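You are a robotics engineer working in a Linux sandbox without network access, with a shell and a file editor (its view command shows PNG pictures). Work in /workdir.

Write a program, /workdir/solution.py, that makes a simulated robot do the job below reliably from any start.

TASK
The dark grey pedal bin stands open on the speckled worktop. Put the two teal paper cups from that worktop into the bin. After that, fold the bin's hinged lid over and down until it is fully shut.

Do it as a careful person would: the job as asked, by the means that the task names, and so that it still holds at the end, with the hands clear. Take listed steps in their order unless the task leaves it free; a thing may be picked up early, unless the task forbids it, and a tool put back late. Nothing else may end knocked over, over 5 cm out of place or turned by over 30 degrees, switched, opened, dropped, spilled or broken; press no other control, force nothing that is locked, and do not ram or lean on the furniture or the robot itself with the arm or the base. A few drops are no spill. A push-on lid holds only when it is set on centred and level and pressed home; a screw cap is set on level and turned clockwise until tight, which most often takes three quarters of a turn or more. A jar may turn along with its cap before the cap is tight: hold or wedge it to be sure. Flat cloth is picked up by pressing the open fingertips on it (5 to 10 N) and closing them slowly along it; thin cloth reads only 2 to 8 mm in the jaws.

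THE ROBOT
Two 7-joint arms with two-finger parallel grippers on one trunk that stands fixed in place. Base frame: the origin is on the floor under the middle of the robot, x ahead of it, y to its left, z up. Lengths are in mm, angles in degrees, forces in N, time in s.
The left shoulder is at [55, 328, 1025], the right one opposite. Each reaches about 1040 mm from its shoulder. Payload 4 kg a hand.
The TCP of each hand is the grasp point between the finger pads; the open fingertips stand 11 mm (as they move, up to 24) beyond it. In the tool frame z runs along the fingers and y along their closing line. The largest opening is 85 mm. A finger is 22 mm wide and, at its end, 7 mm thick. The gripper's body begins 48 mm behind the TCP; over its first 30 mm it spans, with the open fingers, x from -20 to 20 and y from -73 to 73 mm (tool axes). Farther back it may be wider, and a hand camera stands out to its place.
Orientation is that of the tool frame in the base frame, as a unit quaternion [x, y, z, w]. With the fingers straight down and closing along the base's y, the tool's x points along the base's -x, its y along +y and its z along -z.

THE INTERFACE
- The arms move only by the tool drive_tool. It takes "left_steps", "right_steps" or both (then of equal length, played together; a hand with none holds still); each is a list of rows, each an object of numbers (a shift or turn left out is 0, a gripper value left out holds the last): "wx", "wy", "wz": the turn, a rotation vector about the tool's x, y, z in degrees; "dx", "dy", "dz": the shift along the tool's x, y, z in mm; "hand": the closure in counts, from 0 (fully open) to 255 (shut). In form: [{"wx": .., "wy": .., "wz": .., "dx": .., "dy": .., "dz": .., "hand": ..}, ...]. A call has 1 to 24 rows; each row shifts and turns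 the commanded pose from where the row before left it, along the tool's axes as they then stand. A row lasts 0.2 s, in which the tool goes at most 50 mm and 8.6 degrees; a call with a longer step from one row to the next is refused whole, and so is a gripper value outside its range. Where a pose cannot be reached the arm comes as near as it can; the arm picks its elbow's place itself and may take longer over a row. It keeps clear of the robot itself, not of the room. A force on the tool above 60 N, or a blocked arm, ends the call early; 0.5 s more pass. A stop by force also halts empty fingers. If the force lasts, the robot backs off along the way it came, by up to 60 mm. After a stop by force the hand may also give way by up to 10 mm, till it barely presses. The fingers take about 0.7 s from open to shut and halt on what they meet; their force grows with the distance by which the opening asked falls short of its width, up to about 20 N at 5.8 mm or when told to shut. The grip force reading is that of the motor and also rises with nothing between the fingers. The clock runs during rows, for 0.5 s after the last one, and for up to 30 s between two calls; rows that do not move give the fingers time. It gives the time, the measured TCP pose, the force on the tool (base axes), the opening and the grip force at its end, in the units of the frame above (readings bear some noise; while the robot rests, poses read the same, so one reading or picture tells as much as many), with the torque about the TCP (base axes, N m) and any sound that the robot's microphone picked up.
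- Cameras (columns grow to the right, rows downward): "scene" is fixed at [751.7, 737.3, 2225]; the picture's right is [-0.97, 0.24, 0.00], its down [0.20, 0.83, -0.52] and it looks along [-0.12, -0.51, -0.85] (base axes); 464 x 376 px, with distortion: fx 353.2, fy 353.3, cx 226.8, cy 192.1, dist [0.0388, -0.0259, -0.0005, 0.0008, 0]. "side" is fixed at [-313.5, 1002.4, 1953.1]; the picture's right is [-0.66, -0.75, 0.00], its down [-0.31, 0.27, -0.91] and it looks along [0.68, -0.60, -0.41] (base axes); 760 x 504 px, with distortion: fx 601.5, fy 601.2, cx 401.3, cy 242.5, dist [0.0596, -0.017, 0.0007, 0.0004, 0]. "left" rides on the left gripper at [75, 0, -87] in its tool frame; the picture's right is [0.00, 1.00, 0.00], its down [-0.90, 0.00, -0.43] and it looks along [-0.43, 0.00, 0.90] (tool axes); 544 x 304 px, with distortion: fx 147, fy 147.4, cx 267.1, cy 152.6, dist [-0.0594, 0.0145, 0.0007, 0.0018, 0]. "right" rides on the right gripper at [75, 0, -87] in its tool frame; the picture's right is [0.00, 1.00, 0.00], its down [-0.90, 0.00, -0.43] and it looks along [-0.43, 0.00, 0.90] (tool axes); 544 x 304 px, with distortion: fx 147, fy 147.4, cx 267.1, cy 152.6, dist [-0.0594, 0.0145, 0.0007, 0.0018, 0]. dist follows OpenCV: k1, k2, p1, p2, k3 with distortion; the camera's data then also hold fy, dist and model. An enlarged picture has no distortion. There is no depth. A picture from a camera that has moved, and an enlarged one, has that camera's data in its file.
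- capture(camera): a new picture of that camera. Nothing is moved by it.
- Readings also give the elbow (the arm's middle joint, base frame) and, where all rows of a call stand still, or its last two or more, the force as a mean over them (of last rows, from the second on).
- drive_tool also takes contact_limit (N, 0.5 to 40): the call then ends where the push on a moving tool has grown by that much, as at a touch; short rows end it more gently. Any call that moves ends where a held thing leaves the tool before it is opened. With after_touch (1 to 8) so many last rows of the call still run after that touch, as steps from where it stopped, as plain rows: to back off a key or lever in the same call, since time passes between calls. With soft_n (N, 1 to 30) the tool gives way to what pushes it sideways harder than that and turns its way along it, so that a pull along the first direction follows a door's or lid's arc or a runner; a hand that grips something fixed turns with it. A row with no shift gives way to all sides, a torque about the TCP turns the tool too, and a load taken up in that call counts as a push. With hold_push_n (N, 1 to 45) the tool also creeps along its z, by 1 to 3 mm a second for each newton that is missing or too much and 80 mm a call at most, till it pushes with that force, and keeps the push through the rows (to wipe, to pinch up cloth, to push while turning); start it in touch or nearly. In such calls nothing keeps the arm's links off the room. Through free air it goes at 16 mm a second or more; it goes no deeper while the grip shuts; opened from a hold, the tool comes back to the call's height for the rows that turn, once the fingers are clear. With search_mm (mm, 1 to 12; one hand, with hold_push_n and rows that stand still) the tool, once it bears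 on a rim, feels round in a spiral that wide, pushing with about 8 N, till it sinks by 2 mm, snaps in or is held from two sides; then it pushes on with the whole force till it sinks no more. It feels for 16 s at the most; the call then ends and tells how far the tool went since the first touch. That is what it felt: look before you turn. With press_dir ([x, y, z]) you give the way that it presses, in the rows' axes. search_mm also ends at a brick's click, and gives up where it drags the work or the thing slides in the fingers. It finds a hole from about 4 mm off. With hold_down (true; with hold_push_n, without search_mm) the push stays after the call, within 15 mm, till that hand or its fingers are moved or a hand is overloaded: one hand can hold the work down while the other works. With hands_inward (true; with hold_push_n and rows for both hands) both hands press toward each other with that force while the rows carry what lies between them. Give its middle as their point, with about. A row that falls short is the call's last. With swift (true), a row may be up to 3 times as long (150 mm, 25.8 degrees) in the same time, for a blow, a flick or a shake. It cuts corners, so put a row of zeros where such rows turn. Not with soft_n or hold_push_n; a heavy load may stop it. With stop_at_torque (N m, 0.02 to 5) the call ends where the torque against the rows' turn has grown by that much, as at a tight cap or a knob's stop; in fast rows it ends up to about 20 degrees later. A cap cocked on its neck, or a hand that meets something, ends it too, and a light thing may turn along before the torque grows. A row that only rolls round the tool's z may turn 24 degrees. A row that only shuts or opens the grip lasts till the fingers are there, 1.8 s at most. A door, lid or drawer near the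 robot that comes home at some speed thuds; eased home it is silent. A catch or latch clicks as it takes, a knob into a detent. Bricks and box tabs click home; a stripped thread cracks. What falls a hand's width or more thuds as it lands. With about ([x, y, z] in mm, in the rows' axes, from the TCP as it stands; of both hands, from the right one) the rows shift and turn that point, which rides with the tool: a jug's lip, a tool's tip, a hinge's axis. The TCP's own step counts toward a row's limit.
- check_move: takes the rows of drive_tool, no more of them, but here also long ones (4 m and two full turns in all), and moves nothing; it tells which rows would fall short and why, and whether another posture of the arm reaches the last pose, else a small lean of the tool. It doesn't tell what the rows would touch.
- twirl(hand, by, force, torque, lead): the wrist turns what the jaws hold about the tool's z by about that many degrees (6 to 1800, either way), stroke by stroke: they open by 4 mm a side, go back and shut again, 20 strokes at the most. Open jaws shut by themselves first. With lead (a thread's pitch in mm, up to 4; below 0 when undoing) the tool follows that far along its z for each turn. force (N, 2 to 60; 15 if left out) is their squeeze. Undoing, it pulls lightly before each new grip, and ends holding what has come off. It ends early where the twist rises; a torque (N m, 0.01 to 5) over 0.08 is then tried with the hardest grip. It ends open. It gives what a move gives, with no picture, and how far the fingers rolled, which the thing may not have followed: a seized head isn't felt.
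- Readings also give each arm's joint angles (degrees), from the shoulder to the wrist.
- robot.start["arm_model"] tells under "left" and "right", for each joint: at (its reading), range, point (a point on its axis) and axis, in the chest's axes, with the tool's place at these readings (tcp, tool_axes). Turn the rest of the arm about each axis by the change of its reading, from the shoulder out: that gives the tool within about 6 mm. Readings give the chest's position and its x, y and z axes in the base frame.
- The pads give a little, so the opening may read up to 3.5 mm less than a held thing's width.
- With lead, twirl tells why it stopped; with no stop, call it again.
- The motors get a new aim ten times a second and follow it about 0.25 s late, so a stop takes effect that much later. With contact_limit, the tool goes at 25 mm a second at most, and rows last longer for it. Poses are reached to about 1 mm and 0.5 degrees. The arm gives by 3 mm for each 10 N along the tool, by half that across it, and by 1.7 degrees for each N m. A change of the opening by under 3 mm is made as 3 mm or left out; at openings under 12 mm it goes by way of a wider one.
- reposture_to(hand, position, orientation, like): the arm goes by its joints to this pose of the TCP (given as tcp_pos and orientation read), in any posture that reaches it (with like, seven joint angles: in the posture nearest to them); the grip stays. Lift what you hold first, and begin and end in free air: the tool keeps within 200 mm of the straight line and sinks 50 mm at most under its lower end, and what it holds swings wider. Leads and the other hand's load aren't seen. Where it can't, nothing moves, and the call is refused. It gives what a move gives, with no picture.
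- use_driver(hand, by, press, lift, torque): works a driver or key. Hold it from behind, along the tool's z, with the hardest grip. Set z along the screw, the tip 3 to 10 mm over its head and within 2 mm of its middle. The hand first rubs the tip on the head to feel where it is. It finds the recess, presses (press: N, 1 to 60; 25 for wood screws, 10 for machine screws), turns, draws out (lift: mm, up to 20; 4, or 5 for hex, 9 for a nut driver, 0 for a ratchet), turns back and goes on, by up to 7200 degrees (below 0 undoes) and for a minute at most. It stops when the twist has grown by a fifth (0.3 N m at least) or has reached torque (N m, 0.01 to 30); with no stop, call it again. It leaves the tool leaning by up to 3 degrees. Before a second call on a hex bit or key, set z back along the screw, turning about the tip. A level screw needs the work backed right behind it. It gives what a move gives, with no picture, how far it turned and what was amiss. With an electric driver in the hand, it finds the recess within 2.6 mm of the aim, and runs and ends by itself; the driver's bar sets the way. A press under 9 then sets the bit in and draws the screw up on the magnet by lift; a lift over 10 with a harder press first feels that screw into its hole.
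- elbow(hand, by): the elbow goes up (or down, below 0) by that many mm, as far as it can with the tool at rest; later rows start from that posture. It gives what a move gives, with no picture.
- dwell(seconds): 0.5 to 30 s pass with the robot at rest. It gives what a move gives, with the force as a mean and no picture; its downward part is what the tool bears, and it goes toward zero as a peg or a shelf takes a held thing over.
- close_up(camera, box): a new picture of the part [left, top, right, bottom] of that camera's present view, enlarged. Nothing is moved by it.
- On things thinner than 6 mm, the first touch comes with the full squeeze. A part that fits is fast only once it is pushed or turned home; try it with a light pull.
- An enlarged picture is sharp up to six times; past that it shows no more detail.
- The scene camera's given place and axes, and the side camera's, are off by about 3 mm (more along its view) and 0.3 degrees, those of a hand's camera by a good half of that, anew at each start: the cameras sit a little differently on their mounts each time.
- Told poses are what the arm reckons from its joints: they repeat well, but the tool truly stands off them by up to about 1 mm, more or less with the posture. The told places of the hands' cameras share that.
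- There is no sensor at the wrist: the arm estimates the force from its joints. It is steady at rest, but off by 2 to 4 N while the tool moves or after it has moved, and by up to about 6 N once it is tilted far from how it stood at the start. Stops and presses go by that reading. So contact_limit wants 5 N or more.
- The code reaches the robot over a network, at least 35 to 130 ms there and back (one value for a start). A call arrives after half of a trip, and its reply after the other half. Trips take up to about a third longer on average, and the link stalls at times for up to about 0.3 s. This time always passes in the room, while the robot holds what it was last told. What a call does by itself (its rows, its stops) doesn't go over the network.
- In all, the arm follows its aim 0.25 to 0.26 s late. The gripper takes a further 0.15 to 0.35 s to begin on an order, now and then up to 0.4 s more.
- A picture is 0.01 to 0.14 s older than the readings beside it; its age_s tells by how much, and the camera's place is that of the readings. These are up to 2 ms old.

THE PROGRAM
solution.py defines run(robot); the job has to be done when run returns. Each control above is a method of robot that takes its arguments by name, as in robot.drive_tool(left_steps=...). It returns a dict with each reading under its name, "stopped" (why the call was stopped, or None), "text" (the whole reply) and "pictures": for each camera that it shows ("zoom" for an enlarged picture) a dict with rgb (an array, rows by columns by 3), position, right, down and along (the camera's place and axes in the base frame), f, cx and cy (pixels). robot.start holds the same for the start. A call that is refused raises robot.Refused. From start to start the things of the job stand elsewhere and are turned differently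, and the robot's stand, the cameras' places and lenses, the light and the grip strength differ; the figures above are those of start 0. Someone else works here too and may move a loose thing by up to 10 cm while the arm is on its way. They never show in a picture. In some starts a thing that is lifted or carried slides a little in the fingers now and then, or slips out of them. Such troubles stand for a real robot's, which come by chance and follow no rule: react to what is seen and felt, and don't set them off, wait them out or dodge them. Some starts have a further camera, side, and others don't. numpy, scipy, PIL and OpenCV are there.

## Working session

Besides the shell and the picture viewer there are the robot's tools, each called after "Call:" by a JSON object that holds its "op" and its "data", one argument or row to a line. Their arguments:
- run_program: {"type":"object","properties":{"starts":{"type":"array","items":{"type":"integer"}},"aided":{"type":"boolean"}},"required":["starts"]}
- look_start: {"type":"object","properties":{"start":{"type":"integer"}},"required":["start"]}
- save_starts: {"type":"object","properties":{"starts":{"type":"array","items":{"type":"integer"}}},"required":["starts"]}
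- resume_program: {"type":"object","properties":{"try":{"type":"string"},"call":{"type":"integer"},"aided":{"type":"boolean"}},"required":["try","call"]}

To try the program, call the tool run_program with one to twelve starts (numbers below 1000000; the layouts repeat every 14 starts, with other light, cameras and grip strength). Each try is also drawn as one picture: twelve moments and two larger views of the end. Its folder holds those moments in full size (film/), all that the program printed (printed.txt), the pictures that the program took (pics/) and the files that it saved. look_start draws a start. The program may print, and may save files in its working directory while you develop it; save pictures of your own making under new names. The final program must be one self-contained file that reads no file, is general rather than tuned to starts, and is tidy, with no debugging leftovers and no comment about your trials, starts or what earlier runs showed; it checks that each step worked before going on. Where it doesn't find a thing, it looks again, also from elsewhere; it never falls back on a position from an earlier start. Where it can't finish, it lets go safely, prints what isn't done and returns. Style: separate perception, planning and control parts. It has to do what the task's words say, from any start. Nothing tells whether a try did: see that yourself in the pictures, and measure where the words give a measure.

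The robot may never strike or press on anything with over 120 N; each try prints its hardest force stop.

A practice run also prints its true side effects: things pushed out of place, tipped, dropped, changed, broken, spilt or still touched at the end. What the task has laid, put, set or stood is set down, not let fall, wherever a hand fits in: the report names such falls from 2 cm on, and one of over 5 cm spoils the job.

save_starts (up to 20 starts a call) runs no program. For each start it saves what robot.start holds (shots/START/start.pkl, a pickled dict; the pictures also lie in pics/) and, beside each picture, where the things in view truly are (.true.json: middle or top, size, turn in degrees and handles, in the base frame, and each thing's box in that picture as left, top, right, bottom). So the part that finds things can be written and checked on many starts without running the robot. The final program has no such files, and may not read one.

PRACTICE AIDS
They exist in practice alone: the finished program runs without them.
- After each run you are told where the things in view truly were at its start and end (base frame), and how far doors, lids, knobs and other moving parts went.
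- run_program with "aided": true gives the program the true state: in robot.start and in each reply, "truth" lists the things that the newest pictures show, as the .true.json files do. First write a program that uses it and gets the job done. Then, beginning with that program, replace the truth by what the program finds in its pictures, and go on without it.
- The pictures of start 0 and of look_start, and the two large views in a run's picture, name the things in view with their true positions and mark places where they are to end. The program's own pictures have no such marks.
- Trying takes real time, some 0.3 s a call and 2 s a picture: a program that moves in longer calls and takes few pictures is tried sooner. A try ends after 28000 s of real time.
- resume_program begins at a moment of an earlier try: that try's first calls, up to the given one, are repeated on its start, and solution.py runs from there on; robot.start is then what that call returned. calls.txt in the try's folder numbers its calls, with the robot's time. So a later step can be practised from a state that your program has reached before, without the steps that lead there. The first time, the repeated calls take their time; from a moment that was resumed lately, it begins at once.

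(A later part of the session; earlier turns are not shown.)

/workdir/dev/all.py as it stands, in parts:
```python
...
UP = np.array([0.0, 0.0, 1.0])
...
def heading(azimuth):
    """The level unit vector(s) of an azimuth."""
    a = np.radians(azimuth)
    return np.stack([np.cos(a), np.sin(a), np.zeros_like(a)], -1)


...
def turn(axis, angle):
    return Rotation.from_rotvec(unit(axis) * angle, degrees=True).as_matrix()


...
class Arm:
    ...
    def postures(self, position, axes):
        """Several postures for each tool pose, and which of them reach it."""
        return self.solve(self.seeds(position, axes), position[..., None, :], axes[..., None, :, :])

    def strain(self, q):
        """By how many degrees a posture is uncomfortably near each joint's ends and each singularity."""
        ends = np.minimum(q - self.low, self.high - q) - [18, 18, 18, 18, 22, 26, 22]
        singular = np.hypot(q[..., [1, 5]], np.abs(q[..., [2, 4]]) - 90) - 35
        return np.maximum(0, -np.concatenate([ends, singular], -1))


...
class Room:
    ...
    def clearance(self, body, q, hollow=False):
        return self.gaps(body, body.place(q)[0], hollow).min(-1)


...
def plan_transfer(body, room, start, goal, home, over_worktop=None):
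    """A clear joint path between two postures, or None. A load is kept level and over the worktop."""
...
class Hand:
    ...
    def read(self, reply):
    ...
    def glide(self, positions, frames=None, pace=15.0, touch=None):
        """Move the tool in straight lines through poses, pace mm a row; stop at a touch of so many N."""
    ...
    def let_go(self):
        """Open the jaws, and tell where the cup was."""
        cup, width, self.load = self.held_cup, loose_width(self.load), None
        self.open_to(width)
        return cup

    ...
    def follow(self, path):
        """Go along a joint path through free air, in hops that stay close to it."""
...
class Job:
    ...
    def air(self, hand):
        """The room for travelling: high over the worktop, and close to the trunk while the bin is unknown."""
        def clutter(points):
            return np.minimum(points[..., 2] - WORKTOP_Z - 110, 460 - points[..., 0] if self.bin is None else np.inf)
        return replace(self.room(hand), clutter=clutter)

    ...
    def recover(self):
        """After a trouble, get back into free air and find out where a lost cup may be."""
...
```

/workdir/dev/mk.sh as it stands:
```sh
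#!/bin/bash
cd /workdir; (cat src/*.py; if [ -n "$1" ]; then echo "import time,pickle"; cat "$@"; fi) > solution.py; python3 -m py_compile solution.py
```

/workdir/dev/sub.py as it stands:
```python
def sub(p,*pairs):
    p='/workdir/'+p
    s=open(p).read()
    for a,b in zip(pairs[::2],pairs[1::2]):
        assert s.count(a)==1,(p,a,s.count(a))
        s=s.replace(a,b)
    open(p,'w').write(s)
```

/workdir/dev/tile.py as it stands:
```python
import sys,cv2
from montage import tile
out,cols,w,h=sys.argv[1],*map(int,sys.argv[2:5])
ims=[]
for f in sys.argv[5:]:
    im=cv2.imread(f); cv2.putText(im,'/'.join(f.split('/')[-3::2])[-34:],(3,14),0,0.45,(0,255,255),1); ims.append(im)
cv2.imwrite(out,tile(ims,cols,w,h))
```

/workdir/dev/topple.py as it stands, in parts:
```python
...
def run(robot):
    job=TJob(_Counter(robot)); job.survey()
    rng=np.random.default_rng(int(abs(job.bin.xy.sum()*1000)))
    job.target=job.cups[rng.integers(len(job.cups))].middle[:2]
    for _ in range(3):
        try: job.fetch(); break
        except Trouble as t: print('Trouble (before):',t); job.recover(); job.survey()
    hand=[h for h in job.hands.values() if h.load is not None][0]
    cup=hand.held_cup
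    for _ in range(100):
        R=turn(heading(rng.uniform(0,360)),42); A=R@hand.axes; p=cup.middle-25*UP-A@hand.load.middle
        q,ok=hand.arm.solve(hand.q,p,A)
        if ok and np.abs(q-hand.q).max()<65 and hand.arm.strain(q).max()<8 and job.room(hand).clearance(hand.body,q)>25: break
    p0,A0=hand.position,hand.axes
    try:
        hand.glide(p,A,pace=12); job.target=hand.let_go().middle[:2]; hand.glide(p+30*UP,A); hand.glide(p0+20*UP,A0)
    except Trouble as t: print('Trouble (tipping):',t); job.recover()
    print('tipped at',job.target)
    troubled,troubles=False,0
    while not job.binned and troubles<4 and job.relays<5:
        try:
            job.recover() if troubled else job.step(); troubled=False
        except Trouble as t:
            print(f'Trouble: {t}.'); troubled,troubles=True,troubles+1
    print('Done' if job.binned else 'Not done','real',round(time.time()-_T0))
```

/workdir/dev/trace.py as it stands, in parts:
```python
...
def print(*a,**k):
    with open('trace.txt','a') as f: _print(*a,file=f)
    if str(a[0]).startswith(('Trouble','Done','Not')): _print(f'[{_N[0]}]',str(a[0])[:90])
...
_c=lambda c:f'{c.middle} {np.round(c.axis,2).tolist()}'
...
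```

Call:
{"op": "run_program", "data": {
  "starts": [42,45,48,50,52,54],
  "aided": true
}}

```text
start 42: the program ran to its end; ended at 175 s after 108 calls; force stops 0; side effects: none; picture: runs/038_start42/film.png
truly, at the start (base frame, mm): spare paper cup middle [593.0, 364.0, 949.0], turned 87.0 degrees; pedal bin middle [685.0, 99.0, 1082.0], turned -19.0 degrees; spare paper cup middle [831.0, 493.0, 949.0], turned 9.0 degrees; pedal bin lid middle [734.0, 239.0, 1384.0], turned to 94.0 degrees (shut 0.0, open 94.0); pedal middle [636.0, -43.0, 949.0], turned to -0.0 degrees (shut 0.0, open 6.0)
truly, at the end (base frame, mm): spare paper cup middle [593.0, 364.0, 949.0], turned 87.0 degrees; pedal bin middle [685.0, 99.0, 1082.0], turned -19.0 degrees; spare paper cup middle [704.0, 131.0, 973.0], turned 19.0 degrees; pedal bin lid middle [734.0, 239.0, 1384.0], turned to 94.0 degrees (shut 0.0, open 94.0); pedal middle [636.0, -43.0, 949.0], turned to -0.0 degrees (shut 0.0, open 6.0)
truly, parts that move: pedal bin lid turns from 0 (shut) to 94 (open) degrees: 94 at the start, 94 to 94 on the way, 94 at the end; pedal turns from 0 (shut) to 6 (open) degrees: -0 at the start, -0 to -0 on the way, -0 at the end; top right studio unit drawer slides from 0 (shut) to 475 (open) mm: 0 at the start, 0 to 0 on the way, 0 at the end; second right studio unit drawer slides from 0 (shut) to 475 (open) mm: 0 at the start, 0 to 0 on the way, 0 at the end
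[108] Done

start 45: the program ran to its end; ended at 270 s after 158 calls; force stops 0; side effects: none; picture: runs/038_start45/film.png
truly, at the start (base frame, mm): spare paper cup middle [685.0, 165.0, 949.0], turned -28.0 degrees; pedal bin middle [638.0, -127.0, 1082.0], turned 0.0 degrees; spare paper cup middle [871.0, 369.0, 949.0], turned 90.0 degrees; pedal bin lid middle [637.0, 21.0, 1384.0], turned to 94.0 degrees (shut 0.0, open 94.0); pedal middle [639.0, -277.0, 949.0], turned to -0.0 degrees (shut 0.0, open 6.0)
truly, at the end (base frame, mm): spare paper cup middle [685.0, 165.0, 949.0], turned -28.0 degrees; pedal bin middle [638.0, -127.0, 1082.0], turned 0.0 degrees; spare paper cup middle [633.0, -85.0, 973.0], turned 167.0 degrees; pedal bin lid middle [637.0, 21.0, 1384.0], turned to 94.0 degrees (shut 0.0, open 94.0); pedal middle [639.0, -277.0, 949.0], turned to -0.0 degrees (shut 0.0, open 6.0)
truly, parts that move: pedal bin lid turns from 0 (shut) to 94 (open) degrees: 94 at the start, 94 to 94 on the way, 94 at the end; pedal turns from 0 (shut) to 6 (open) degrees: -0 at the start, -0 to -0 on the way, -0 at the end; top right studio unit drawer slides from 0 (shut) to 475 (open) mm: 0 at the start, 0 to 0 on the way, 0 at the end; second right studio unit drawer slides from 0 (shut) to 475 (open) mm: 0 at the start, 0 to 0 on the way, 0 at the end
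[158] Done

start 48: the program ran to its end; ended at 198 s after 117 calls; force stops 0; side effects: none; picture: runs/038_start48/film.png
truly, at the start (base frame, mm): spare paper cup middle [711.0, -107.0, 949.0], turned -144.0 degrees; pedal bin middle [624.0, -573.0, 1082.0], turned -38.0 degrees; spare paper cup middle [760.0, -286.0, 949.0], turned 79.0 degrees; pedal bin lid middle [715.0, -456.0, 1384.0], turned to 94.0 degrees (shut 0.0, open 94.0); pedal middle [531.0, -691.0, 949.0], turned to -0.0 degrees (shut 0.0, open 6.0)
truly, at the end (base frame, mm): spare paper cup middle [711.0, -107.0, 949.0], turned -144.0 degrees; pedal bin middle [624.0, -573.0, 1082.0], turned -38.0 degrees; spare paper cup middle [649.0, -543.0, 973.0], turned 90.0 degrees; pedal bin lid middle [715.0, -456.0, 1384.0], turned to 94.0 degrees (shut 0.0, open 94.0); pedal middle [531.0, -691.0, 949.0], turned to -0.0 degrees (shut 0.0, open 6.0)
truly, parts that move: pedal bin lid turns from 0 (shut) to 94 (open) degrees: 94 at the start, 94 to 94 on the way, 94 at the end; pedal turns from 0 (shut) to 6 (open) degrees: -0 at the start, -0 to -0 on the way, -0 at the end
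[117] Done

start 50: the program ran to its end; ended at 187 s after 120 calls; force stops 0; side effects: none; picture: runs/038_start50/film.png
truly, at the start (base frame, mm): spare paper cup middle [838.0, 302.0, 949.0], turned -82.0 degrees; pedal bin middle [671.0, -275.0, 1082.0], turned -168.0 degrees; spare paper cup middle [665.0, 345.0, 949.0], turned 158.0 degrees; pedal bin lid middle [702.0, -420.0, 1384.0], turned to 94.0 degrees (shut 0.0, open 94.0); pedal middle [640.0, -128.0, 949.0], turned to -0.0 degrees (shut 0.0, open 6.0)
truly, at the end (base frame, mm): spare paper cup middle [838.0, 302.0, 949.0], turned -82.0 degrees; pedal bin middle [671.0, -275.0, 1082.0], turned -168.0 degrees; spare paper cup middle [667.0, -311.0, 964.0], turned 176.0 degrees; pedal bin lid middle [702.0, -420.0, 1384.0], turned to 94.0 degrees (shut 0.0, open 94.0); pedal middle [640.0, -128.0, 949.0], turned to -0.0 degrees (shut 0.0, open 6.0)
truly, parts that move: pedal bin lid turns from 0 (shut) to 94 (open) degrees: 94 at the start, 94 to 94 on the way, 94 at the end; pedal turns from 0 (shut) to 6 (open) degrees: -0 at the start, -0 to -0 on the way, -0 at the end; top right studio unit drawer slides from 0 (shut) to 475 (open) mm: 0 at the start, 0 to 0 on the way, 0 at the end; second right studio unit drawer slides from 0 (shut) to 475 (open) mm: 0 at the start, 0 to 0 on the way, 0 at the end
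[120] Done

start 52: the program ran to its end; ended at 168 s after 114 calls; force stops 0; side effects: none; picture: runs/038_start52/film.png
truly, at the start (base frame, mm): spare paper cup middle [786.0, 239.0, 949.0], turned 68.0 degrees; pedal bin middle [683.0, -197.0, 1082.0], turned -147.0 degrees; spare paper cup middle [778.0, 73.0, 949.0], turned 48.0 degrees; pedal bin lid middle [764.0, -321.0, 1384.0], turned to 94.0 degrees (shut 0.0, open 94.0); pedal middle [601.0, -71.0, 949.0], turned to -0.0 degrees (shut 0.0, open 6.0)
truly, at the end (base frame, mm): spare paper cup middle [674.0, -244.0, 964.0], turned 138.0 degrees; pedal bin middle [683.0, -197.0, 1082.0], turned -147.0 degrees; spare paper cup middle [778.0, 73.0, 949.0], turned 48.0 degrees; pedal bin lid middle [764.0, -321.0, 1384.0], turned to 94.0 degrees (shut 0.0, open 94.0); pedal middle [601.0, -71.0, 949.0], turned to -0.0 degrees (shut 0.0, open 6.0)
truly, parts that move: pedal bin lid turns from 0 (shut) to 94 (open) degrees: 94 at the start, 94 to 94 on the way, 94 at the end; pedal turns from 0 (shut) to 6 (open) degrees: -0 at the start, -0 to -0 on the way, -0 at the end; top right studio unit drawer slides from 0 (shut) to 475 (open) mm: 0 at the start, 0 to 0 on the way, 0 at the end; second right studio unit drawer slides from 0 (shut) to 475 (open) mm: 0 at the start, 0 to 0 on the way, 0 at the end
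[114] Done

start 54: the program ran to its end; ended at 220 s after 134 calls; force stops 0; side effects: none; picture: runs/038_start54/film.png
truly, at the start (base frame, mm): spare paper cup middle [452.0, 155.0, 949.0], turned 89.0 degrees; pedal bin middle [604.0, -316.0, 1082.0], turned -91.0 degrees; spare paper cup middle [563.0, 59.0, 949.0], turned -117.0 degrees; pedal bin lid middle [752.0, -320.0, 1384.0], turned to 94.0 degrees (shut 0.0, open 94.0); pedal middle [454.0, -312.0, 949.0], turned to -0.0 degrees (shut 0.0, open 6.0)
truly, at the end (base frame, mm): spare paper cup middle [604.0, -357.0, 973.0], turned -4.0 degrees; pedal bin middle [604.0, -316.0, 1082.0], turned -91.0 degrees; spare paper cup middle [563.0, 59.0, 949.0], turned -117.0 degrees; pedal bin lid middle [752.0, -320.0, 1384.0], turned to 94.0 degrees (shut 0.0, open 94.0); pedal middle [454.0, -312.0, 949.0], turned to -0.0 degrees (shut 0.0, open 6.0)
truly, parts that move: pedal bin lid turns from 0 (shut) to 94 (open) degrees: 94 at the start, 94 to 94 on the way, 94 at the end; pedal turns from 0 (shut) to 6 (open) degrees: -0 at the start, -0 to -0 on the way, -0 at the end; top right studio unit drawer slides from 0 (shut) to 475 (open) mm: 0 at the start, 0 to 0 on the way, 0 at the end; second right studio unit drawer slides from 0 (shut) to 475 (open) mm: 0 at the start, 0 to 0 on the way, 0 at the end
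[37] Trouble (before):
[134] Done
```

```bash
cd /workdir; for s in 42 45 48 50 52 54; do echo == $s; grep -v "hop x\|look_at_bin" runs/038_start$s/trace.txt | cut -c1-150; done
```

```text
== 42
[28] survey 7.0s bin [686.9 102.4] 72.5 cups [[591.5, 366.1, 1.0], [832.3, 489.0, 1.0]]
[28] route 8.8s left lean 31 cost 11 spot None
[35] look_at_cup 0.3s [830.3 494.6 949. ] [-0.0, 0.0, 1.0]
[38] look_at_cup 0.2s [830.3 494.2 949. ] [-0.0, 0.0, 1.0]
[41] grip 0.0s w 8.0 f 25.7
tipped at [821.6 486.7]
[64] survey 6.1s bin [686.6 102.1] 72.5 cups [[834.4, 438.4, 1.0], [591.6, 365.6, 1.0]]
[64] route 9.4s left lean 31 cost 11 spot None
[72] look_at_cup 0.4s [832.4 444.4 949. ] [0.0, 0.0, 1.0]
[75] look_at_cup 0.3s [832.4 444.  949. ] [0.0, 0.0, 1.0]
[78] grip 0.0s w 8.0 f 26.0
[79] still_holds 0.0s True w 8.0 at [ 816.1  406.9 1097.2]
[81] lowering_for 0.1s clr 14.8 fall 3.2 tilt 14
[92] still_holds 0.0s True w 8.0 at [ 664.1   82.4 1373.1]
[94] fit_held_cup 0.2s [ 3.6  0.  -5.9] 2deg
[94] lowering_for 0.2s clr 13.7 fall 4.0 tilt 17
[100] set_down [ 707.5  108.6 1019. ] cup bottom 939.6 f 26.5
[108] cups_in_bin 1.3s [[703.0, 133.0, 1.0]]
Done real 228
== 45
[26] survey 5.9s bin [ 638.6 -123.8] 91.0 cups [[683.7, 164.7, 1.0], [869.6, 369.1, 1.0]]
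[26] route 17.2s left lean 40 cost 12 spot [590. 220.]
[33] look_at_cup 0.2s [872.6 369.1 949. ] [0.0, 0.0, 1.0]
[36] look_at_cup 0.2s [873.2 369.9 949. ] [0.0, 0.0, 1.0]
[39] grip 0.0s w 8.8 f 41.8
tipped at [854.4 370.4]
[61] survey 5.9s bin [ 638.9 -124.4] 91.0 cups [[684.2, 163.8, 1.0], [865.4, 412.4, 1.0]]
[61] route 17.2s left lean 31 cost 12 spot [600. 100.]
[70] look_at_cup 0.3s [867.8 412.8 949. ] [0.0, 0.0, 1.0]
[73] look_at_cup 0.3s [868.2 413.6 949. ] [0.0, 0.0, 1.0]
[76] grip 0.0s w 7.5 f 41.6
[77] still_holds 0.0s True w 7.5 at [ 847.6  442.5 1097.7]
[79] fit_held_cup 0.2s [2.1 0.  4.3] 1deg
[85] still_holds 0.0s True w 7.5 at [ 580.4  133.6 1100.4]
[88] set_down [591.6 131.7 991.4] cup bottom 911.1 f 41.5
put [599.2 100.7 950.3] [0.01, -0.0, 1.0]
[105] survey 5.2s bin [ 639.2 -124.4] 91.0 cups [[684.5, 164.4, 1.0], [597.0, 105.5, 1.0]]
[105] route 9.1s right lean 31 cost 13 spot None
[111] look_at_cup 0.4s [596.6 105.1 949. ] [-0.0, 0.0, 1.0]
[114] look_at_cup 0.3s [596.4 104.7 949. ] [-0.0, 0.0, 1.0]
[117] grip 0.0s w 7.5 f 41.7
[118] still_holds 0.0s True w 7.5 at [ 571.7   79.7 1096.7]
[120] fit_held_cup 0.2s [ 1.3  0.  -4.2] 1deg
[120] lowering_for 0.2s clr 14.5 fall 3.3 tilt 14
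[138] still_holds 0.0s True w 7.5 at [ 644.3 -131.3 1370.1]
[140] fit_held_cup 0.2s [ 3.   0.  -3.8] 0deg
[140] lowering_for 0.1s clr 13.9 fall 3.6 tilt 16
[148] set_down [ 651.2 -100.2 1018.1] cup bottom 941.4 f 42.3
[158] cups_in_bin 1.7s [[631.0, -83.0, 1.0]]
Done real 361
== 48
[27] survey 7.1s bin [ 622.7 -568.7] 51.9 cups [[706.6, -105.5, 1.0], [756.2, -284.1, 1.0]]
[27] route 14.2s right lean 31 cost 11 spot None
[35] look_at_cup 0.3s [ 758.6 -286.1  949. ] [0.0, 0.0, 1.0]
[38] look_at_cup 0.3s [ 758.6 -286.9  949. ] [0.0, 0.0, 1.0]
[41] grip 0.0s w 7.6 f 39.2
tipped at [ 745.2 -281.4]
[65] survey 5.8s bin [ 622.1 -569. ] 52.0 cups [[706.6, -106.4, 1.0], [753.4, -328.0, 1.0]]
[65] route 14.3s right lean 31 cost 11 spot None
[74] look_at_cup 0.4s [ 756.  -328.8  949. ] [0.0, 0.0, 1.0]
[77] look_at_cup 0.3s [ 756.  -329.2  949. ] [0.0, 0.0, 1.0]
[80] grip 0.0s w 7.6 f 39.7
[81] still_holds 0.0s True w 7.6 at [ 724.6 -348.3 1095.8]
[83] lowering_for 0.1s clr 14.4 fall 3.8 tilt 14
[100] still_holds 0.0s True w 7.6 at [ 608.1 -576.6 1373. ]
[102] lowering_for 0.1s clr 14.5 fall 3.7 tilt 14
[109] set_down [ 643.3 -567.8 1022. ] cup bottom 937.7 f 39.9
[117] cups_in_bin 1.5s [[647.0, -541.0, 1.0]]
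Done real 260
== 50
[28] survey 7.0s bin [ 672.2 -276.8] -77.5 cups [[840.8, 300.0, 1.0], [667.7, 344.9, 1.0]]
[28] route 2.3s right lean 50 cost 16 spot None
[37] look_at_cup 0.3s [667.1 343.9 949. ] [0.0, -0.0, 1.0]
[40] look_at_cup 0.3s [667.5 343.9 949. ] [0.0, -0.0, 1.0]
[43] grip 0.0s w 8.0 f 32.3
tipped at [657.4 329.8]
[68] survey 6.5s bin [ 671.9 -276.5] -77.5 cups [[840.7, 300.3, 1.0], [698.1, 315.4, 1.0]]
[68] route 2.0s right lean 50 cost 16 spot None
[77] look_at_cup 0.2s [698.1 316.2 949. ] [0.0, -0.0, 1.0]
[80] look_at_cup 0.3s [698.1 315.2 949. ] [0.0, -0.0, 1.0]
[83] grip 0.0s w 8.4 f 31.5
[84] still_holds 0.0s True w 8.4 at [ 704.5  275.7 1100.7]
[86] lowering_for 0.2s clr 14.1 fall 4.0 tilt 22
[99] still_holds 0.0s True w 6.5 at [ 672.2 -252.  1378.9]
[101] fit_held_cup 0.2s [8.8 0.  4.4] 8deg
[101] lowering_for 0.1s clr 13.4 fall 4.0 tilt 25
[109] set_down [ 686.5 -298.8 1022.2] cup bottom 942.2 f 30.8
[120] cups_in_bin 1.1s [[669.0, -310.0, 0.1]]
Done real 229
== 52
[29] survey 7.7s bin [ 684.8 -194.6] -57.5 cups [[778.1, 74.8, 1.0], [788.2, 241.0, 1.0]]
[29] route 2.3s right lean 50 cost 17 spot None
[36] look_at_cup 0.3s [786.2 240.  949. ] [-0.0, -0.0, 1.0]
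[39] look_at_cup 0.3s [787.2 239.6 949. ] [-0.0, -0.0, 1.0]
[42] grip 0.0s w 8.0 f 33.9
tipped at [775.3 228.9]
[67] survey 7.1s bin [ 684.8 -194.3] -57.4 cups [[778.5, 75.1, 1.0], [811.6, 216.3, 1.0]]
[67] route 2.3s right lean 50 cost 20 spot None
[75] look_at_cup 0.3s [810.  215.3 949. ] [-0.0, -0.0, 1.0]
[78] look_at_cup 0.3s [810.4 214.3 949. ] [-0.0, -0.0, 1.0]
[81] grip 0.0s w 8.8 f 34.0
[82] still_holds 0.0s True w 8.8 at [ 812.   175.7 1099.8]
[84] fit_held_cup 0.2s [ 4.7  0.  -3.3] 2deg
[84] lowering_for 0.2s clr 13.2 fall 4.6 tilt 24
[94] still_holds 0.0s True w 8.8 at [ 680.3 -169.4 1376.5]
[96] lowering_for 0.1s clr 13.2 fall 4.6 tilt 24
[103] set_down [ 682.2 -218.4 1012.1] cup bottom 938.9 f 33.8
[114] cups_in_bin 1.1s [[675.0, -243.0, 0.1]]
Done real 211
== 54
[28] survey 6.6s bin [ 604.7 -315.2] -1.4 cups [[564.8, 60.3, 1.0], [453.0, 157.0, 1.0]]
[28] route 12.5s right lean 19 cost 11 spot None
[34] look_at_cup 0.3s [452. 156. 949.] [-0.0, 0.0, 1.0]
Trouble (before): the cup is no longer as it was
[55] survey 6.0s bin [ 604.4 -315.2] -1.3 cups [[564.5, 60.2, 1.0], [492.4, 214.8, 1.0]]
[55] route 12.1s right lean 19 cost 10 spot None
[61] look_at_cup 0.3s [491.4 213.2 949. ] [-0.0, -0.0, 1.0]
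[64] look_at_cup 0.3s [490.8 212.8 949. ] [-0.0, -0.0, 1.0]
[67] grip 0.0s w 6.5 f 32.2
[70] ['heard: thud']
tipped at [485.9 211.3]
[90] survey 5.3s bin [ 604.7 -315.5] -1.3 cups [[564.3, 60.1, 1.0], [468.0, 256.4, 1.0]]
[90] route 6.2s right lean 19 cost 11 spot None
[97] look_at_cup 0.3s [467.  254.8 949. ] [-0.0, -0.0, 1.0]
[100] look_at_cup 0.2s [467.  254.4 949. ] [-0.0, -0.0, 1.0]
[103] grip 0.0s w 6.8 f 32.3
[104] still_holds 0.0s True w 6.8 at [ 433.9  259.5 1093.9]
[106] fit_held_cup 0.2s [ 3.8  0.  -3.6] 0deg
[106] lowering_for 0.1s clr 20.4 fall 2.4 tilt 8
[117] still_holds 0.0s True w 6.8 at [ 638.5 -311.3 1355.7]
[119] lowering_for 0.1s clr 20.3 fall 2.4 tilt 8
[126] set_down [ 607.9 -332.2 1013.3] cup bottom 937.7 f 33.1
[134] cups_in_bin 1.9s [[605.0, -357.0, 1.0]]
Done real 289
```

```bash
cd /workdir/dev && cat > /tmp/e.py <<'EOF'
from sub import sub
s=open('/workdir/dev/topple.py').read()
a=s.index('    for _ in range(100):'); b=s.index("    print('tipped at'")
s=s[:a]+'''    p0,A0,q0=hand.position,hand.axes,hand.q
    room=job.room(hand); hand.trail=[]
    for k in range(300):
        R=turn(UP,rng.uniform(-90,90))@turn(heading(rng.uniform(0,360)),85); A=R@hand.axes; p=cup.middle-rng.uniform(0,50)*UP-A@hand.load.middle
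        qs,ok=hand.arm.postures(p,A)
        qs=[q for q,o in zip(qs,ok) if o and hand.arm.strain(q).max()<8 and room.clearance(hand.body,q)>25]
        if qs:
            q=min(qs,key=lambda q:np.abs(q-hand.q).sum())
            path=plan_transfer(hand.body,job.air(hand),hand.q,q,job.homes[hand.name],job.worktop.inset)
            if path is not None: break
    try:
        hand.follow(path); c=hand.let_go(); job.target=c.middle[:2]; print('let go',_c(c)); hand.glide(p+45*c.axis,A,pace=12)
    except Trouble as t: print('Trouble (tipping):',t); job.recover()
'''+s[b:]
open('/workdir/dev/topple.py','w').write(s)
EOF
PYTHONPATH=. python3 /tmp/e.py && ./mk.sh dev/trace.py dev/topple.py
```

```text
(no output)
```

Call:
{"op": "run_program", "data": {
  "starts": [42,45,48,50,52,47],
  "aided": true
}}

```text
start 42: the program ran to its end; ended at 128 s after 79 calls; force stops 0; side effects: none; picture: runs/039_start42/film.png
truly, at the start (base frame, mm): spare paper cup middle [593.0, 364.0, 949.0], turned 87.0 degrees; pedal bin middle [685.0, 99.0, 1082.0], turned -19.0 degrees; spare paper cup middle [831.0, 493.0, 949.0], turned 9.0 degrees; pedal bin lid middle [734.0, 239.0, 1384.0], turned to 94.0 degrees (shut 0.0, open 94.0); pedal middle [636.0, -43.0, 949.0], turned to -0.0 degrees (shut 0.0, open 6.0)
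truly, at the end (base frame, mm): spare paper cup middle [593.0, 364.0, 949.0], turned 87.0 degrees; pedal bin middle [685.0, 99.0, 1082.0], turned -19.0 degrees; spare paper cup middle [700.0, 133.0, 973.0], turned 16.0 degrees; pedal bin lid middle [734.0, 239.0, 1384.0], turned to 94.0 degrees (shut 0.0, open 94.0); pedal middle [636.0, -43.0, 949.0], turned to -0.0 degrees (shut 0.0, open 6.0)
truly, parts that move: pedal bin lid turns from 0 (shut) to 94 (open) degrees: 94 at the start, 94 to 94 on the way, 94 at the end; pedal turns from 0 (shut) to 6 (open) degrees: -0 at the start, -0 to -0 on the way, -0 at the end; top right studio unit drawer slides from 0 (shut) to 475 (open) mm: 0 at the start, 0 to 0 on the way, 0 at the end; second right studio unit drawer slides from 0 (shut) to 475 (open) mm: 0 at the start, 0 to 0 on the way, 0 at the end
[48] Trouble (tipping):
[79] Done

start 45: the program ran to its end; ended at 219 s after 133 calls; force stops 0; side effects: spare cup was dropped, not set down; spare paper cup was let fall 9 cm into its place; picture: runs/039_start45/film.png
truly, at the start (base frame, mm): spare paper cup middle [685.0, 165.0, 949.0], turned -28.0 degrees; pedal bin middle [638.0, -127.0, 1082.0], turned 0.0 degrees; spare paper cup middle [871.0, 369.0, 949.0], turned 90.0 degrees; pedal bin lid middle [637.0, 21.0, 1384.0], turned to 94.0 degrees (shut 0.0, open 94.0); pedal middle [639.0, -277.0, 949.0], turned to -0.0 degrees (shut 0.0, open 6.0)
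truly, at the end (base frame, mm): spare paper cup middle [631.0, -79.0, 973.0], turned 18.0 degrees; pedal bin middle [638.0, -127.0, 1082.0], turned 0.0 degrees; spare paper cup middle [901.0, 379.0, 956.0], turned 84.0 degrees; pedal bin lid middle [637.0, 21.0, 1384.0], turned to 94.0 degrees (shut 0.0, open 94.0); pedal middle [639.0, -277.0, 949.0], turned to -0.0 degrees (shut 0.0, open 6.0)
truly, parts that move: pedal bin lid turns from 0 (shut) to 94 (open) degrees: 94 at the start, 94 to 94 on the way, 94 at the end; pedal turns from 0 (shut) to 6 (open) degrees: -0 at the start, -0 to -0 on the way, -0 at the end; top right studio unit drawer slides from 0 (shut) to 475 (open) mm: 0 at the start, 0 to 0 on the way, 0 at the end; second right studio unit drawer slides from 0 (shut) to 475 (open) mm: 0 at the start, 0 to 0 on the way, 0 at the end
[133] Done

start 48: the program ran to its end; ended at 190 s after 109 calls; force stops 0; side effects: none; picture: runs/039_start48/film.png
truly, at the start (base frame, mm): spare paper cup middle [711.0, -107.0, 949.0], turned -144.0 degrees; pedal bin middle [624.0, -573.0, 1082.0], turned -38.0 degrees; spare paper cup middle [760.0, -286.0, 949.0], turned 79.0 degrees; pedal bin lid middle [715.0, -456.0, 1384.0], turned to 94.0 degrees (shut 0.0, open 94.0); pedal middle [531.0, -691.0, 949.0], turned to -0.0 degrees (shut 0.0, open 6.0)
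truly, at the end (base frame, mm): spare paper cup middle [615.0, -532.0, 973.0], turned -142.0 degrees; pedal bin middle [624.0, -573.0, 1082.0], turned -38.0 degrees; spare paper cup middle [760.0, -286.0, 949.0], turned 79.0 degrees; pedal bin lid middle [715.0, -456.0, 1384.0], turned to 94.0 degrees (shut 0.0, open 94.0); pedal middle [531.0, -691.0, 949.0], turned to -0.0 degrees (shut 0.0, open 6.0)
truly, parts that move: pedal bin lid turns from 0 (shut) to 94 (open) degrees: 94 at the start, 94 to 94 on the way, 94 at the end; pedal turns from 0 (shut) to 6 (open) degrees: -0 at the start, -0 to -0 on the way, -0 at the end
[37] Trouble (before):
[77] Trouble (tipping):
[109] Done

start 50: the program ran to its end; ended at 496 s after 298 calls; force stops 0; side effects: none; picture: runs/039_start50/film.png
truly, at the start (base frame, mm): spare paper cup middle [838.0, 302.0, 949.0], turned -82.0 degrees; pedal bin middle [671.0, -275.0, 1082.0], turned -168.0 degrees; spare paper cup middle [665.0, 345.0, 949.0], turned 158.0 degrees; pedal bin lid middle [702.0, -420.0, 1384.0], turned to 94.0 degrees (shut 0.0, open 94.0); pedal middle [640.0, -128.0, 949.0], turned to -0.0 degrees (shut 0.0, open 6.0)
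truly, at the end (base frame, mm): spare paper cup middle [630.0, -281.0, 964.0], turned -58.0 degrees; pedal bin middle [671.0, -275.0, 1082.0], turned -168.0 degrees; spare paper cup middle [665.0, 345.0, 949.0], turned 158.0 degrees; pedal bin lid middle [702.0, -420.0, 1384.0], turned to 94.0 degrees (shut 0.0, open 94.0); pedal middle [640.0, -128.0, 949.0], turned to -0.0 degrees (shut 0.0, open 6.0)
truly, parts that move: pedal bin lid turns from 0 (shut) to 94 (open) degrees: 94 at the start, 94 to 94 on the way, 94 at the end; pedal turns from 0 (shut) to 6 (open) degrees: -0 at the start, -0 to -0 on the way, -0 at the end; top right studio unit drawer slides from 0 (shut) to 475 (open) mm: 0 at the start, 0 to 0 on the way, 0 at the end; second right studio unit drawer slides from 0 (shut) to 475 (open) mm: 0 at the start, 0 to 0 on the way, 0 at the end
[42] Trouble (before):
[176] Trouble: the right arm stopped: stopped in row 9 (right hand): the held thing left the too
[225] Trouble: the right arm stopped: stopped (right hand): the held thing left the tool; the co
[298] Done

start 52: the program ran to its end; ended at 283 s after 187 calls; force stops 0; side effects: none; picture: runs/039_start52/film.png
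truly, at the start (base frame, mm): spare paper cup middle [786.0, 239.0, 949.0], turned 68.0 degrees; pedal bin middle [683.0, -197.0, 1082.0], turned -147.0 degrees; spare paper cup middle [778.0, 73.0, 949.0], turned 48.0 degrees; pedal bin lid middle [764.0, -321.0, 1384.0], turned to 94.0 degrees (shut 0.0, open 94.0); pedal middle [601.0, -71.0, 949.0], turned to -0.0 degrees (shut 0.0, open 6.0)
truly, at the end (base frame, mm): spare paper cup middle [659.0, -241.0, 973.0], turned 16.0 degrees; pedal bin middle [683.0, -197.0, 1082.0], turned -147.0 degrees; spare paper cup middle [778.0, 73.0, 949.0], turned 48.0 degrees; pedal bin lid middle [764.0, -321.0, 1384.0], turned to 94.0 degrees (shut 0.0, open 94.0); pedal middle [601.0, -71.0, 949.0], turned to -0.0 degrees (shut 0.0, open 6.0)
truly, parts that move: pedal bin lid turns from 0 (shut) to 94 (open) degrees: 94 at the start, 94 to 94 on the way, 94 at the end; pedal turns from 0 (shut) to 6 (open) degrees: -0 at the start, -0 to -0 on the way, -0 at the end; top right studio unit drawer slides from 0 (shut) to 475 (open) mm: 0 at the start, 0 to 0 on the way, 0 at the end; second right studio unit drawer slides from 0 (shut) to 475 (open) mm: 0 at the start, 0 to 0 on the way, 0 at the end; left studio unit cupboard door turns from 0 (shut) to 94 (open) degrees: 0 at the start, 0 to 0 on the way, 0 at the end
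[187] Done

start 47: the program crashed; ended at 64 s after 48 calls; force stops 0; side effects: spare cup is still touched; picture: runs/039_start47/film.png
truly, at the start (base frame, mm): spare paper cup middle [744.0, 175.0, 949.0], turned -72.0 degrees; pedal bin middle [703.0, -215.0, 1082.0], turned -172.0 degrees; spare paper cup middle [848.0, -11.0, 949.0], turned 44.0 degrees; pedal bin lid middle [724.0, -361.0, 1384.0], turned to 94.0 degrees (shut 0.0, open 94.0); pedal middle [682.0, -66.0, 949.0], turned to -0.0 degrees (shut 0.0, open 6.0)
truly, at the end (base frame, mm): spare paper cup middle [744.0, 175.0, 949.0], turned -72.0 degrees; pedal bin middle [703.0, -215.0, 1082.0], turned -172.0 degrees; spare paper cup middle [834.0, -10.0, 1059.0], turned 45.0 degrees; pedal bin lid middle [724.0, -361.0, 1384.0], turned to 94.0 degrees (shut 0.0, open 94.0); spirit level middle [958.0, 17.0, 936.0], turned -90.0 degrees; pedal middle [682.0, -66.0, 949.0], turned to -0.0 degrees (shut 0.0, open 6.0); used mixing tub middle [1000.0, 321.0, 964.0], turned -90.0 degrees
truly, parts that move: pedal bin lid turns from 0 (shut) to 94 (open) degrees: 94 at the start, 94 to 94 on the way, 94 at the end; pedal turns from 0 (shut) to 6 (open) degrees: -0 at the start, -0 to -0 on the way, -0 at the end; top right studio unit drawer slides from 0 (shut) to 475 (open) mm: 0 at the start, 0 to 0 on the way, 0 at the end
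Traceback (most recent call last):
  File "solution.py", line 1812, in run
    hand.follow(path); c=hand.let_go(); job.target=c.middle[:2]; print('let go',_c(c)); hand.glide(p+45*c.axis,A,pace=12)
                ^^^^
UnboundLocalError: cannot access local variable 'path' where it is not associated with a value
```

```bash
cd /workdir; for s in 42 45 48 50 52 47; do echo == $s; grep -v "hop x\|look_at_bin" runs/039_start$s/trace.txt | sed -n '6,$p' | cut -c1-150; done
```

```text
== 42
Trouble (tipping): the left arm refused a move: it found no way there; nothing moved
[48] still_holds 0.0s True w 8.0 at [ 771.6  324.6 1127.4]
tipped at [832.3 488.4]
[48] still_holds 0.0s True w 8.0 at [ 771.6  324.6 1127.4]
[50] fit_held_cup 0.2s [ 4.9  0.  -4.5] 0deg
[50] lowering_for 0.2s clr 14.0 fall 3.8 tilt 15
[62] still_holds 0.0s True w 8.0 at [ 666.8   81.2 1367.2]
[64] lowering_for 0.1s clr 13.9 fall 3.8 tilt 15
[71] set_down [ 701.1  111.1 1018. ] cup bottom 938.6 f 26.4
[79] cups_in_bin 1.8s [[699.0, 136.0, 1.0]]
Done real 163
== 45
[53] ['heard: thud']
let go [ 855.3  370.2 1046.1] [-0.08, -0.99, 0.09]
tipped at [855.3 370.2]
[75] survey 7.2s bin [ 638.6 -124.7] 91.0 cups [[684.1, 163.9, 1.0]]
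[75] route 6.9s right lean 31 cost 15 spot None
[87] look_at_cup 0.3s [684.1 166.5 949. ] [-0.0, 0.0, 1.0]
[90] look_at_cup 0.4s [684.1 165.5 949. ] [-0.0, 0.0, 1.0]
[93] grip 0.0s w 7.5 f 42.2
[94] still_holds 0.0s True w 7.5 at [ 665.5  132.4 1097.2]
[96] fit_held_cup 0.2s [ 3.9  0.  -3.7] 0deg
[96] lowering_for 0.2s clr 14.7 fall 3.1 tilt 13
[114] still_holds 0.0s True w 7.2 at [ 644.2 -131.2 1369.5]
[116] lowering_for 0.1s clr 14.7 fall 3.1 tilt 13
[123] set_down [ 650.5  -95.6 1017.7] cup bottom 938.9 f 41.5
[133] cups_in_bin 1.6s [[629.0, -77.0, 1.0]]
Done real 289
== 48
[56] route 15.1s right lean 19 cost 13 spot None
[63] look_at_cup 0.4s [ 713.4 -179.2  949. ] [-0.0, -0.0, 1.0]
[66] look_at_cup 0.3s [ 714.  -180.2  949. ] [-0.0, 0.0, 1.0]
[69] grip 0.0s w 6.9 f 39.1
Trouble (tipping): the right arm refused a move: it found no way there; nothing moved
[77] still_holds 0.0s True w 6.4 at [ 680.4 -166.4 1088.1]
tipped at [ 706.5 -105.4]
[77] still_holds 0.0s True w 6.4 at [ 680.4 -166.4 1088.1]
[79] lowering_for 0.3s clr 14.5 fall 3.3 tilt 10
[92] still_holds 0.0s True w 6.4 at [ 613.3 -575.7 1367.9]
[94] lowering_for 0.1s clr 14.5 fall 3.3 tilt 10
[101] set_down [ 608.  -554.7 1018.4] cup bottom 938.0 f 38.6
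[109] cups_in_bin 1.7s [[614.0, -530.0, 1.0]]
Done real 272
== 50
Trouble (before): the left arm stopped: stopped in row 12 (left hand): the held thing left the tool; the commanded pose is now the measured one
[42] still_holds 0.0s False w 0.0 at [ 828.7  334.  1082.6]
[50] cups_in_bin 0.7s []
[75] survey 8.3s bin [ 672.5 -276.5] -77.5 cups [[839.0, 309.4, 1.0], [667.5, 344.6, 1.0]]
[75] route 18.0s left lean 31 cost 10 spot [630.   0.]
[83] look_at_cup 0.2s [838.4 312.4 949. ] [0.0, -0.0, 1.0]
[86] look_at_cup 0.3s [838.8 313.  949. ] [0.0, -0.0, 1.0]
[89] grip 0.0s w 7.6 f 32.2
let go [ 827.5  311.3 1023.6] [-0.03, 1.0, 0.09]
tipped at [827.5 311.3]
[116] survey 6.2s bin [ 672.5 -276.2] -77.5 cups [[832.1, 263.9, 1.0], [667.6, 344.7, 1.0]]
[116] route 20.6s left lean 31 cost 10 spot [630.   0.]
[124] look_at_cup 0.3s [831.7 267.3 949. ] [-0.0, -0.0, 1.0]
[127] look_at_cup 0.3s [831.3 267.7 949. ] [-0.0, -0.0, 1.0]
[130] grip 0.0s w 7.6 f 31.9
[131] still_holds 0.0s True w 7.6 at [ 819.4  298.2 1098. ]
[140] still_holds 0.0s True w 7.6 at [ 643.6   33.7 1098. ]
[143] set_down [648.2  25.9 988.7] cup bottom 911.3 f 31.2
put [628.9   1.5 950.4] [0.0, 0.0, 1.0]
[163] survey 6.9s bin [ 672.2 -276.2] -77.5 cups [[631.1, -2.2, 1.0], [667.6, 344.5, 1.0]]
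[163] route 12.7s right lean 19 cost 10 spot None
[169] look_at_cup 0.3s [630.1  -0.2 949. ] [0.0, -0.0, 1.0]
[172] look_at_cup 0.4s [630.5   0.2 949. ] [0.0, 0.0, 1.0]
[175] grip 0.0s w 6.5 f 31.5
Trouble: the right arm stopped: stopped in row 9 (right hand): the held thing left the tool; the commanded pose is now the measured one.
[176] still_holds 0.0s False w 0.0 at [ 608.3   23.9 1058.2]
[187] cups_in_bin 0.8s []
[208] survey 6.8s bin [ 672.2 -276.5] -77.5 cups [[635.3, 9.7, 1.0], [667.7, 344.6, 1.0]]
[208] route 13.2s right lean 19 cost 10 spot None
[214] look_at_cup 0.3s [633.9  12.1 949. ] [0.0, 0.0, 1.0]
[217] look_at_cup 0.2s [633.9  12.5 949. ] [0.0, 0.0, 1.0]
[220] grip 0.0s w 6.5 f 31.8
[221] still_holds 0.0s True w 6.5 at [ 611.5   34.1 1093.9]
[223] fit_held_cup 0.2s [2.  0.  0.9] 1deg
[223] lowering_for 0.2s clr 21.7 fall 2.3 tilt 8
[225] ['heard: thud']
Trouble: the right arm stopped: stopped (right hand): the held thing left the tool; the commanded pose is now the measured one.
[225] still_holds 0.0s False w 0.0 at [ 640.5  -11.6 1223.3]
[233] cups_in_bin 1.0s []
[251] survey 5.9s bin [ 672.5 -276.5] -77.5 cups [[667.3, 344.5, 1.0], [720.4, 34.7, 0.1]]
[251] route 60.8s right lean 22 cost 35 spot None
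[258] look_at_cup 0.3s [718.8  36.7 939.9] [0.4, 0.9, 0.15]
[261] look_at_cup 0.5s [718.8  37.1 939.9] [0.4, 0.9, 0.15]
[268] grip 0.0s w 55.3 f 4.0
[270] still_holds 0.0s True w 55.3 at [ 718.4   38.  1053.4]
[272] fit_held_cup 0.2s [1.7 0.  6.2] 4deg
[272] lowering_for 0.1s clr 13.5 fall 5.2 tilt 14
[282] still_holds 0.0s True w 55.3 at [ 696.4 -267.4 1345.2]
[284] lowering_for 0.1s clr 13.5 fall 5.2 tilt 13
[290] set_down [ 636.8 -286.5  986.6] cup bottom 938.7 f 2.9
[298] cups_in_bin 1.7s [[632.0, -282.0, 0.1]]
Done real 665
== 52
let go [ 775.3  227.  1030.2] [-0.64, -0.76, 0.09]
tipped at [775.3 227. ]
[81] survey 7.9s bin [ 685.4 -194.6] -57.5 cups [[778.7, 74.8, 1.0], [830.3, 310.4, 0.1]]
[81] route 25.9s left lean 60 cost 21 spot [640.  50.]
[88] look_at_cup 0.4s [827.5 309.2 939.9] [0.48, 0.86, 0.15]
[91] look_at_cup 0.3s [827.7 309.6 939.9] [0.46, 0.87, 0.15]
[99] grip 0.0s w 58.8 f 4.5
[101] still_holds 0.0s True w 58.0 at [ 823.9  300.6 1052.2]
[103] fit_held_cup 0.3s [-3.3  0.   8.1] 1deg
[109] still_holds 0.0s True w 58.0 at [ 633.3   75.3 1054.9]
[112] set_down [637.1  60.9 945.7] cup bottom 910.8 f 3.2
put [640.1  49.7 950.1] [-0.0, 0.01, -1.0]
[134] survey 7.7s bin [ 685.1 -194.6] -57.4 cups [[778.8, 73.9, 1.0], [641.6, 56.4, -1.0]]
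[134] route 5.1s right lean 18 cost 12 spot None
[141] look_at_cup 0.3s [643.6  55.8 949. ] [0.0, 0.0, -1.0]
[144] look_at_cup 0.3s [644.   55.8 949. ] [0.0, 0.0, -1.0]
[154] grip 0.0s w 47.5 f 4.8
[156] still_holds 0.0s True w 47.5 at [ 634.2   54.1 1079.4]
[158] fit_held_cup 0.3s [-8.4  0.  16.1] 0deg
[158] lowering_for 0.2s clr 14.8 fall 2.3 tilt 12
[169] still_holds 0.0s True w 47.5 at [ 681.8 -184.1 1376.1]
[171] lowering_for 0.1s clr 14.8 fall 2.3 tilt 12
[178] set_down [ 676.  -227.9 1020.3] cup bottom 937.1 f 5.7
[187] cups_in_bin 1.7s [[661.0, -240.0, -1.0]]
Done real 366
== 47
```

```bash
cd /workdir; grep -B2 "refused" runs/039_start42/trace.txt runs/039_start48/trace.txt | cut -c1-220; sed -n 58,76p runs/039_start45/calls.txt; ls runs/039_start45/pics | head -60 | tr '\n' ' '; cat dev/z.py
```

```text
runs/039_start42/trace.txt-[41] grip 0.0s w 8.0 f 25.9
runs/039_start42/trace.txt-[48]  hop x1 [-55.9  71.7 -72.8 107.4  17.  -48.7  13.1] got [-52.7  51.3 -67.9 103.7  15.1 -24.1  -0.2]
runs/039_start42/trace.txt:Trouble (tipping): the left arm refused a move: it found no way there; nothing moved
--
runs/039_start48/trace.txt-[69] grip 0.0s w 6.9 f 39.1
runs/039_start48/trace.txt-[77]  hop x1 [131.7 -71.8 119.  125.5  40.7 -62.6  47.9] got [132.1 -55.7 114.9 121.1  35.7 -41.1  37.9]
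runs/039_start48/trace.txt:Trouble (tipping): the right arm refused a move: it found no way there; nothing moved
58 102.4 s reposture_to
59 104.2 s reposture_to
60 106.1 s reposture_to
61 106.3 s capture
62 106.4 s capture
63 106.5 s capture
64 106.6 s capture
65 109.3 s close_up
66 109.4 s close_up
67 110.5 s close_up
68 110.6 s close_up
69 110.7 s close_up
70 112.1 s close_up
71 112.2 s close_up
72 112.3 s close_up
73 113.9 s close_up
74 114.0 s close_up
75 114.1 s close_up
76 124.0 s reposture_to
000_left.json 000_left.png 000_right.json 000_right.png 000_scene.json 000_scene.png 000_side.json 000_side.png 019_left.json 019_left.png 020_right.json 020_right.png 021_scene.json 021_scene.png 022_side.json 022_side.png 023_zoom.json 023_zoom.png 024_zoom.json 024_zoom.png 025_zoom.json 025_zoom.png 026_zoom.json 026_zoom.png 027_zoom.json 027_zoom.png 028_zoom.json 028_zoom.png 030_zoom.json 030_zoom.png 031_zoom.json 031_zoom.png 039_left.json 039_left.png 040_zoom.json 040_zoom.png 042_left.json 042_left.png 043_zoom.json 043_zoom.png 076_left.json 076_left.png 077_right.json 077_right.png 078_scene.json 078_scene.png 079_side.json 079_side.png 080_zoom.json 080_zoom.png 081_zoom.json 081_zoom.png 082_zoom.json 082_zoom.png 083_zoom.json 083_zoom.png 084_zoom.json 084_zoom.png 085_zoom.json 085_zoom.png import sys,glob,subprocess
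fs=[]
for a in sys.argv[1:]:
    if '_' in a: run=a
    else: fs+=glob.glob(f'/workdir/runs/{run}/pics/{int(a):03d}_*.png')
subprocess.run(['python3','/workdir/dev/tile.py','/workdir/dev/m.png','3' if len(fs)<=9 else '4','480','330']+fs)
```

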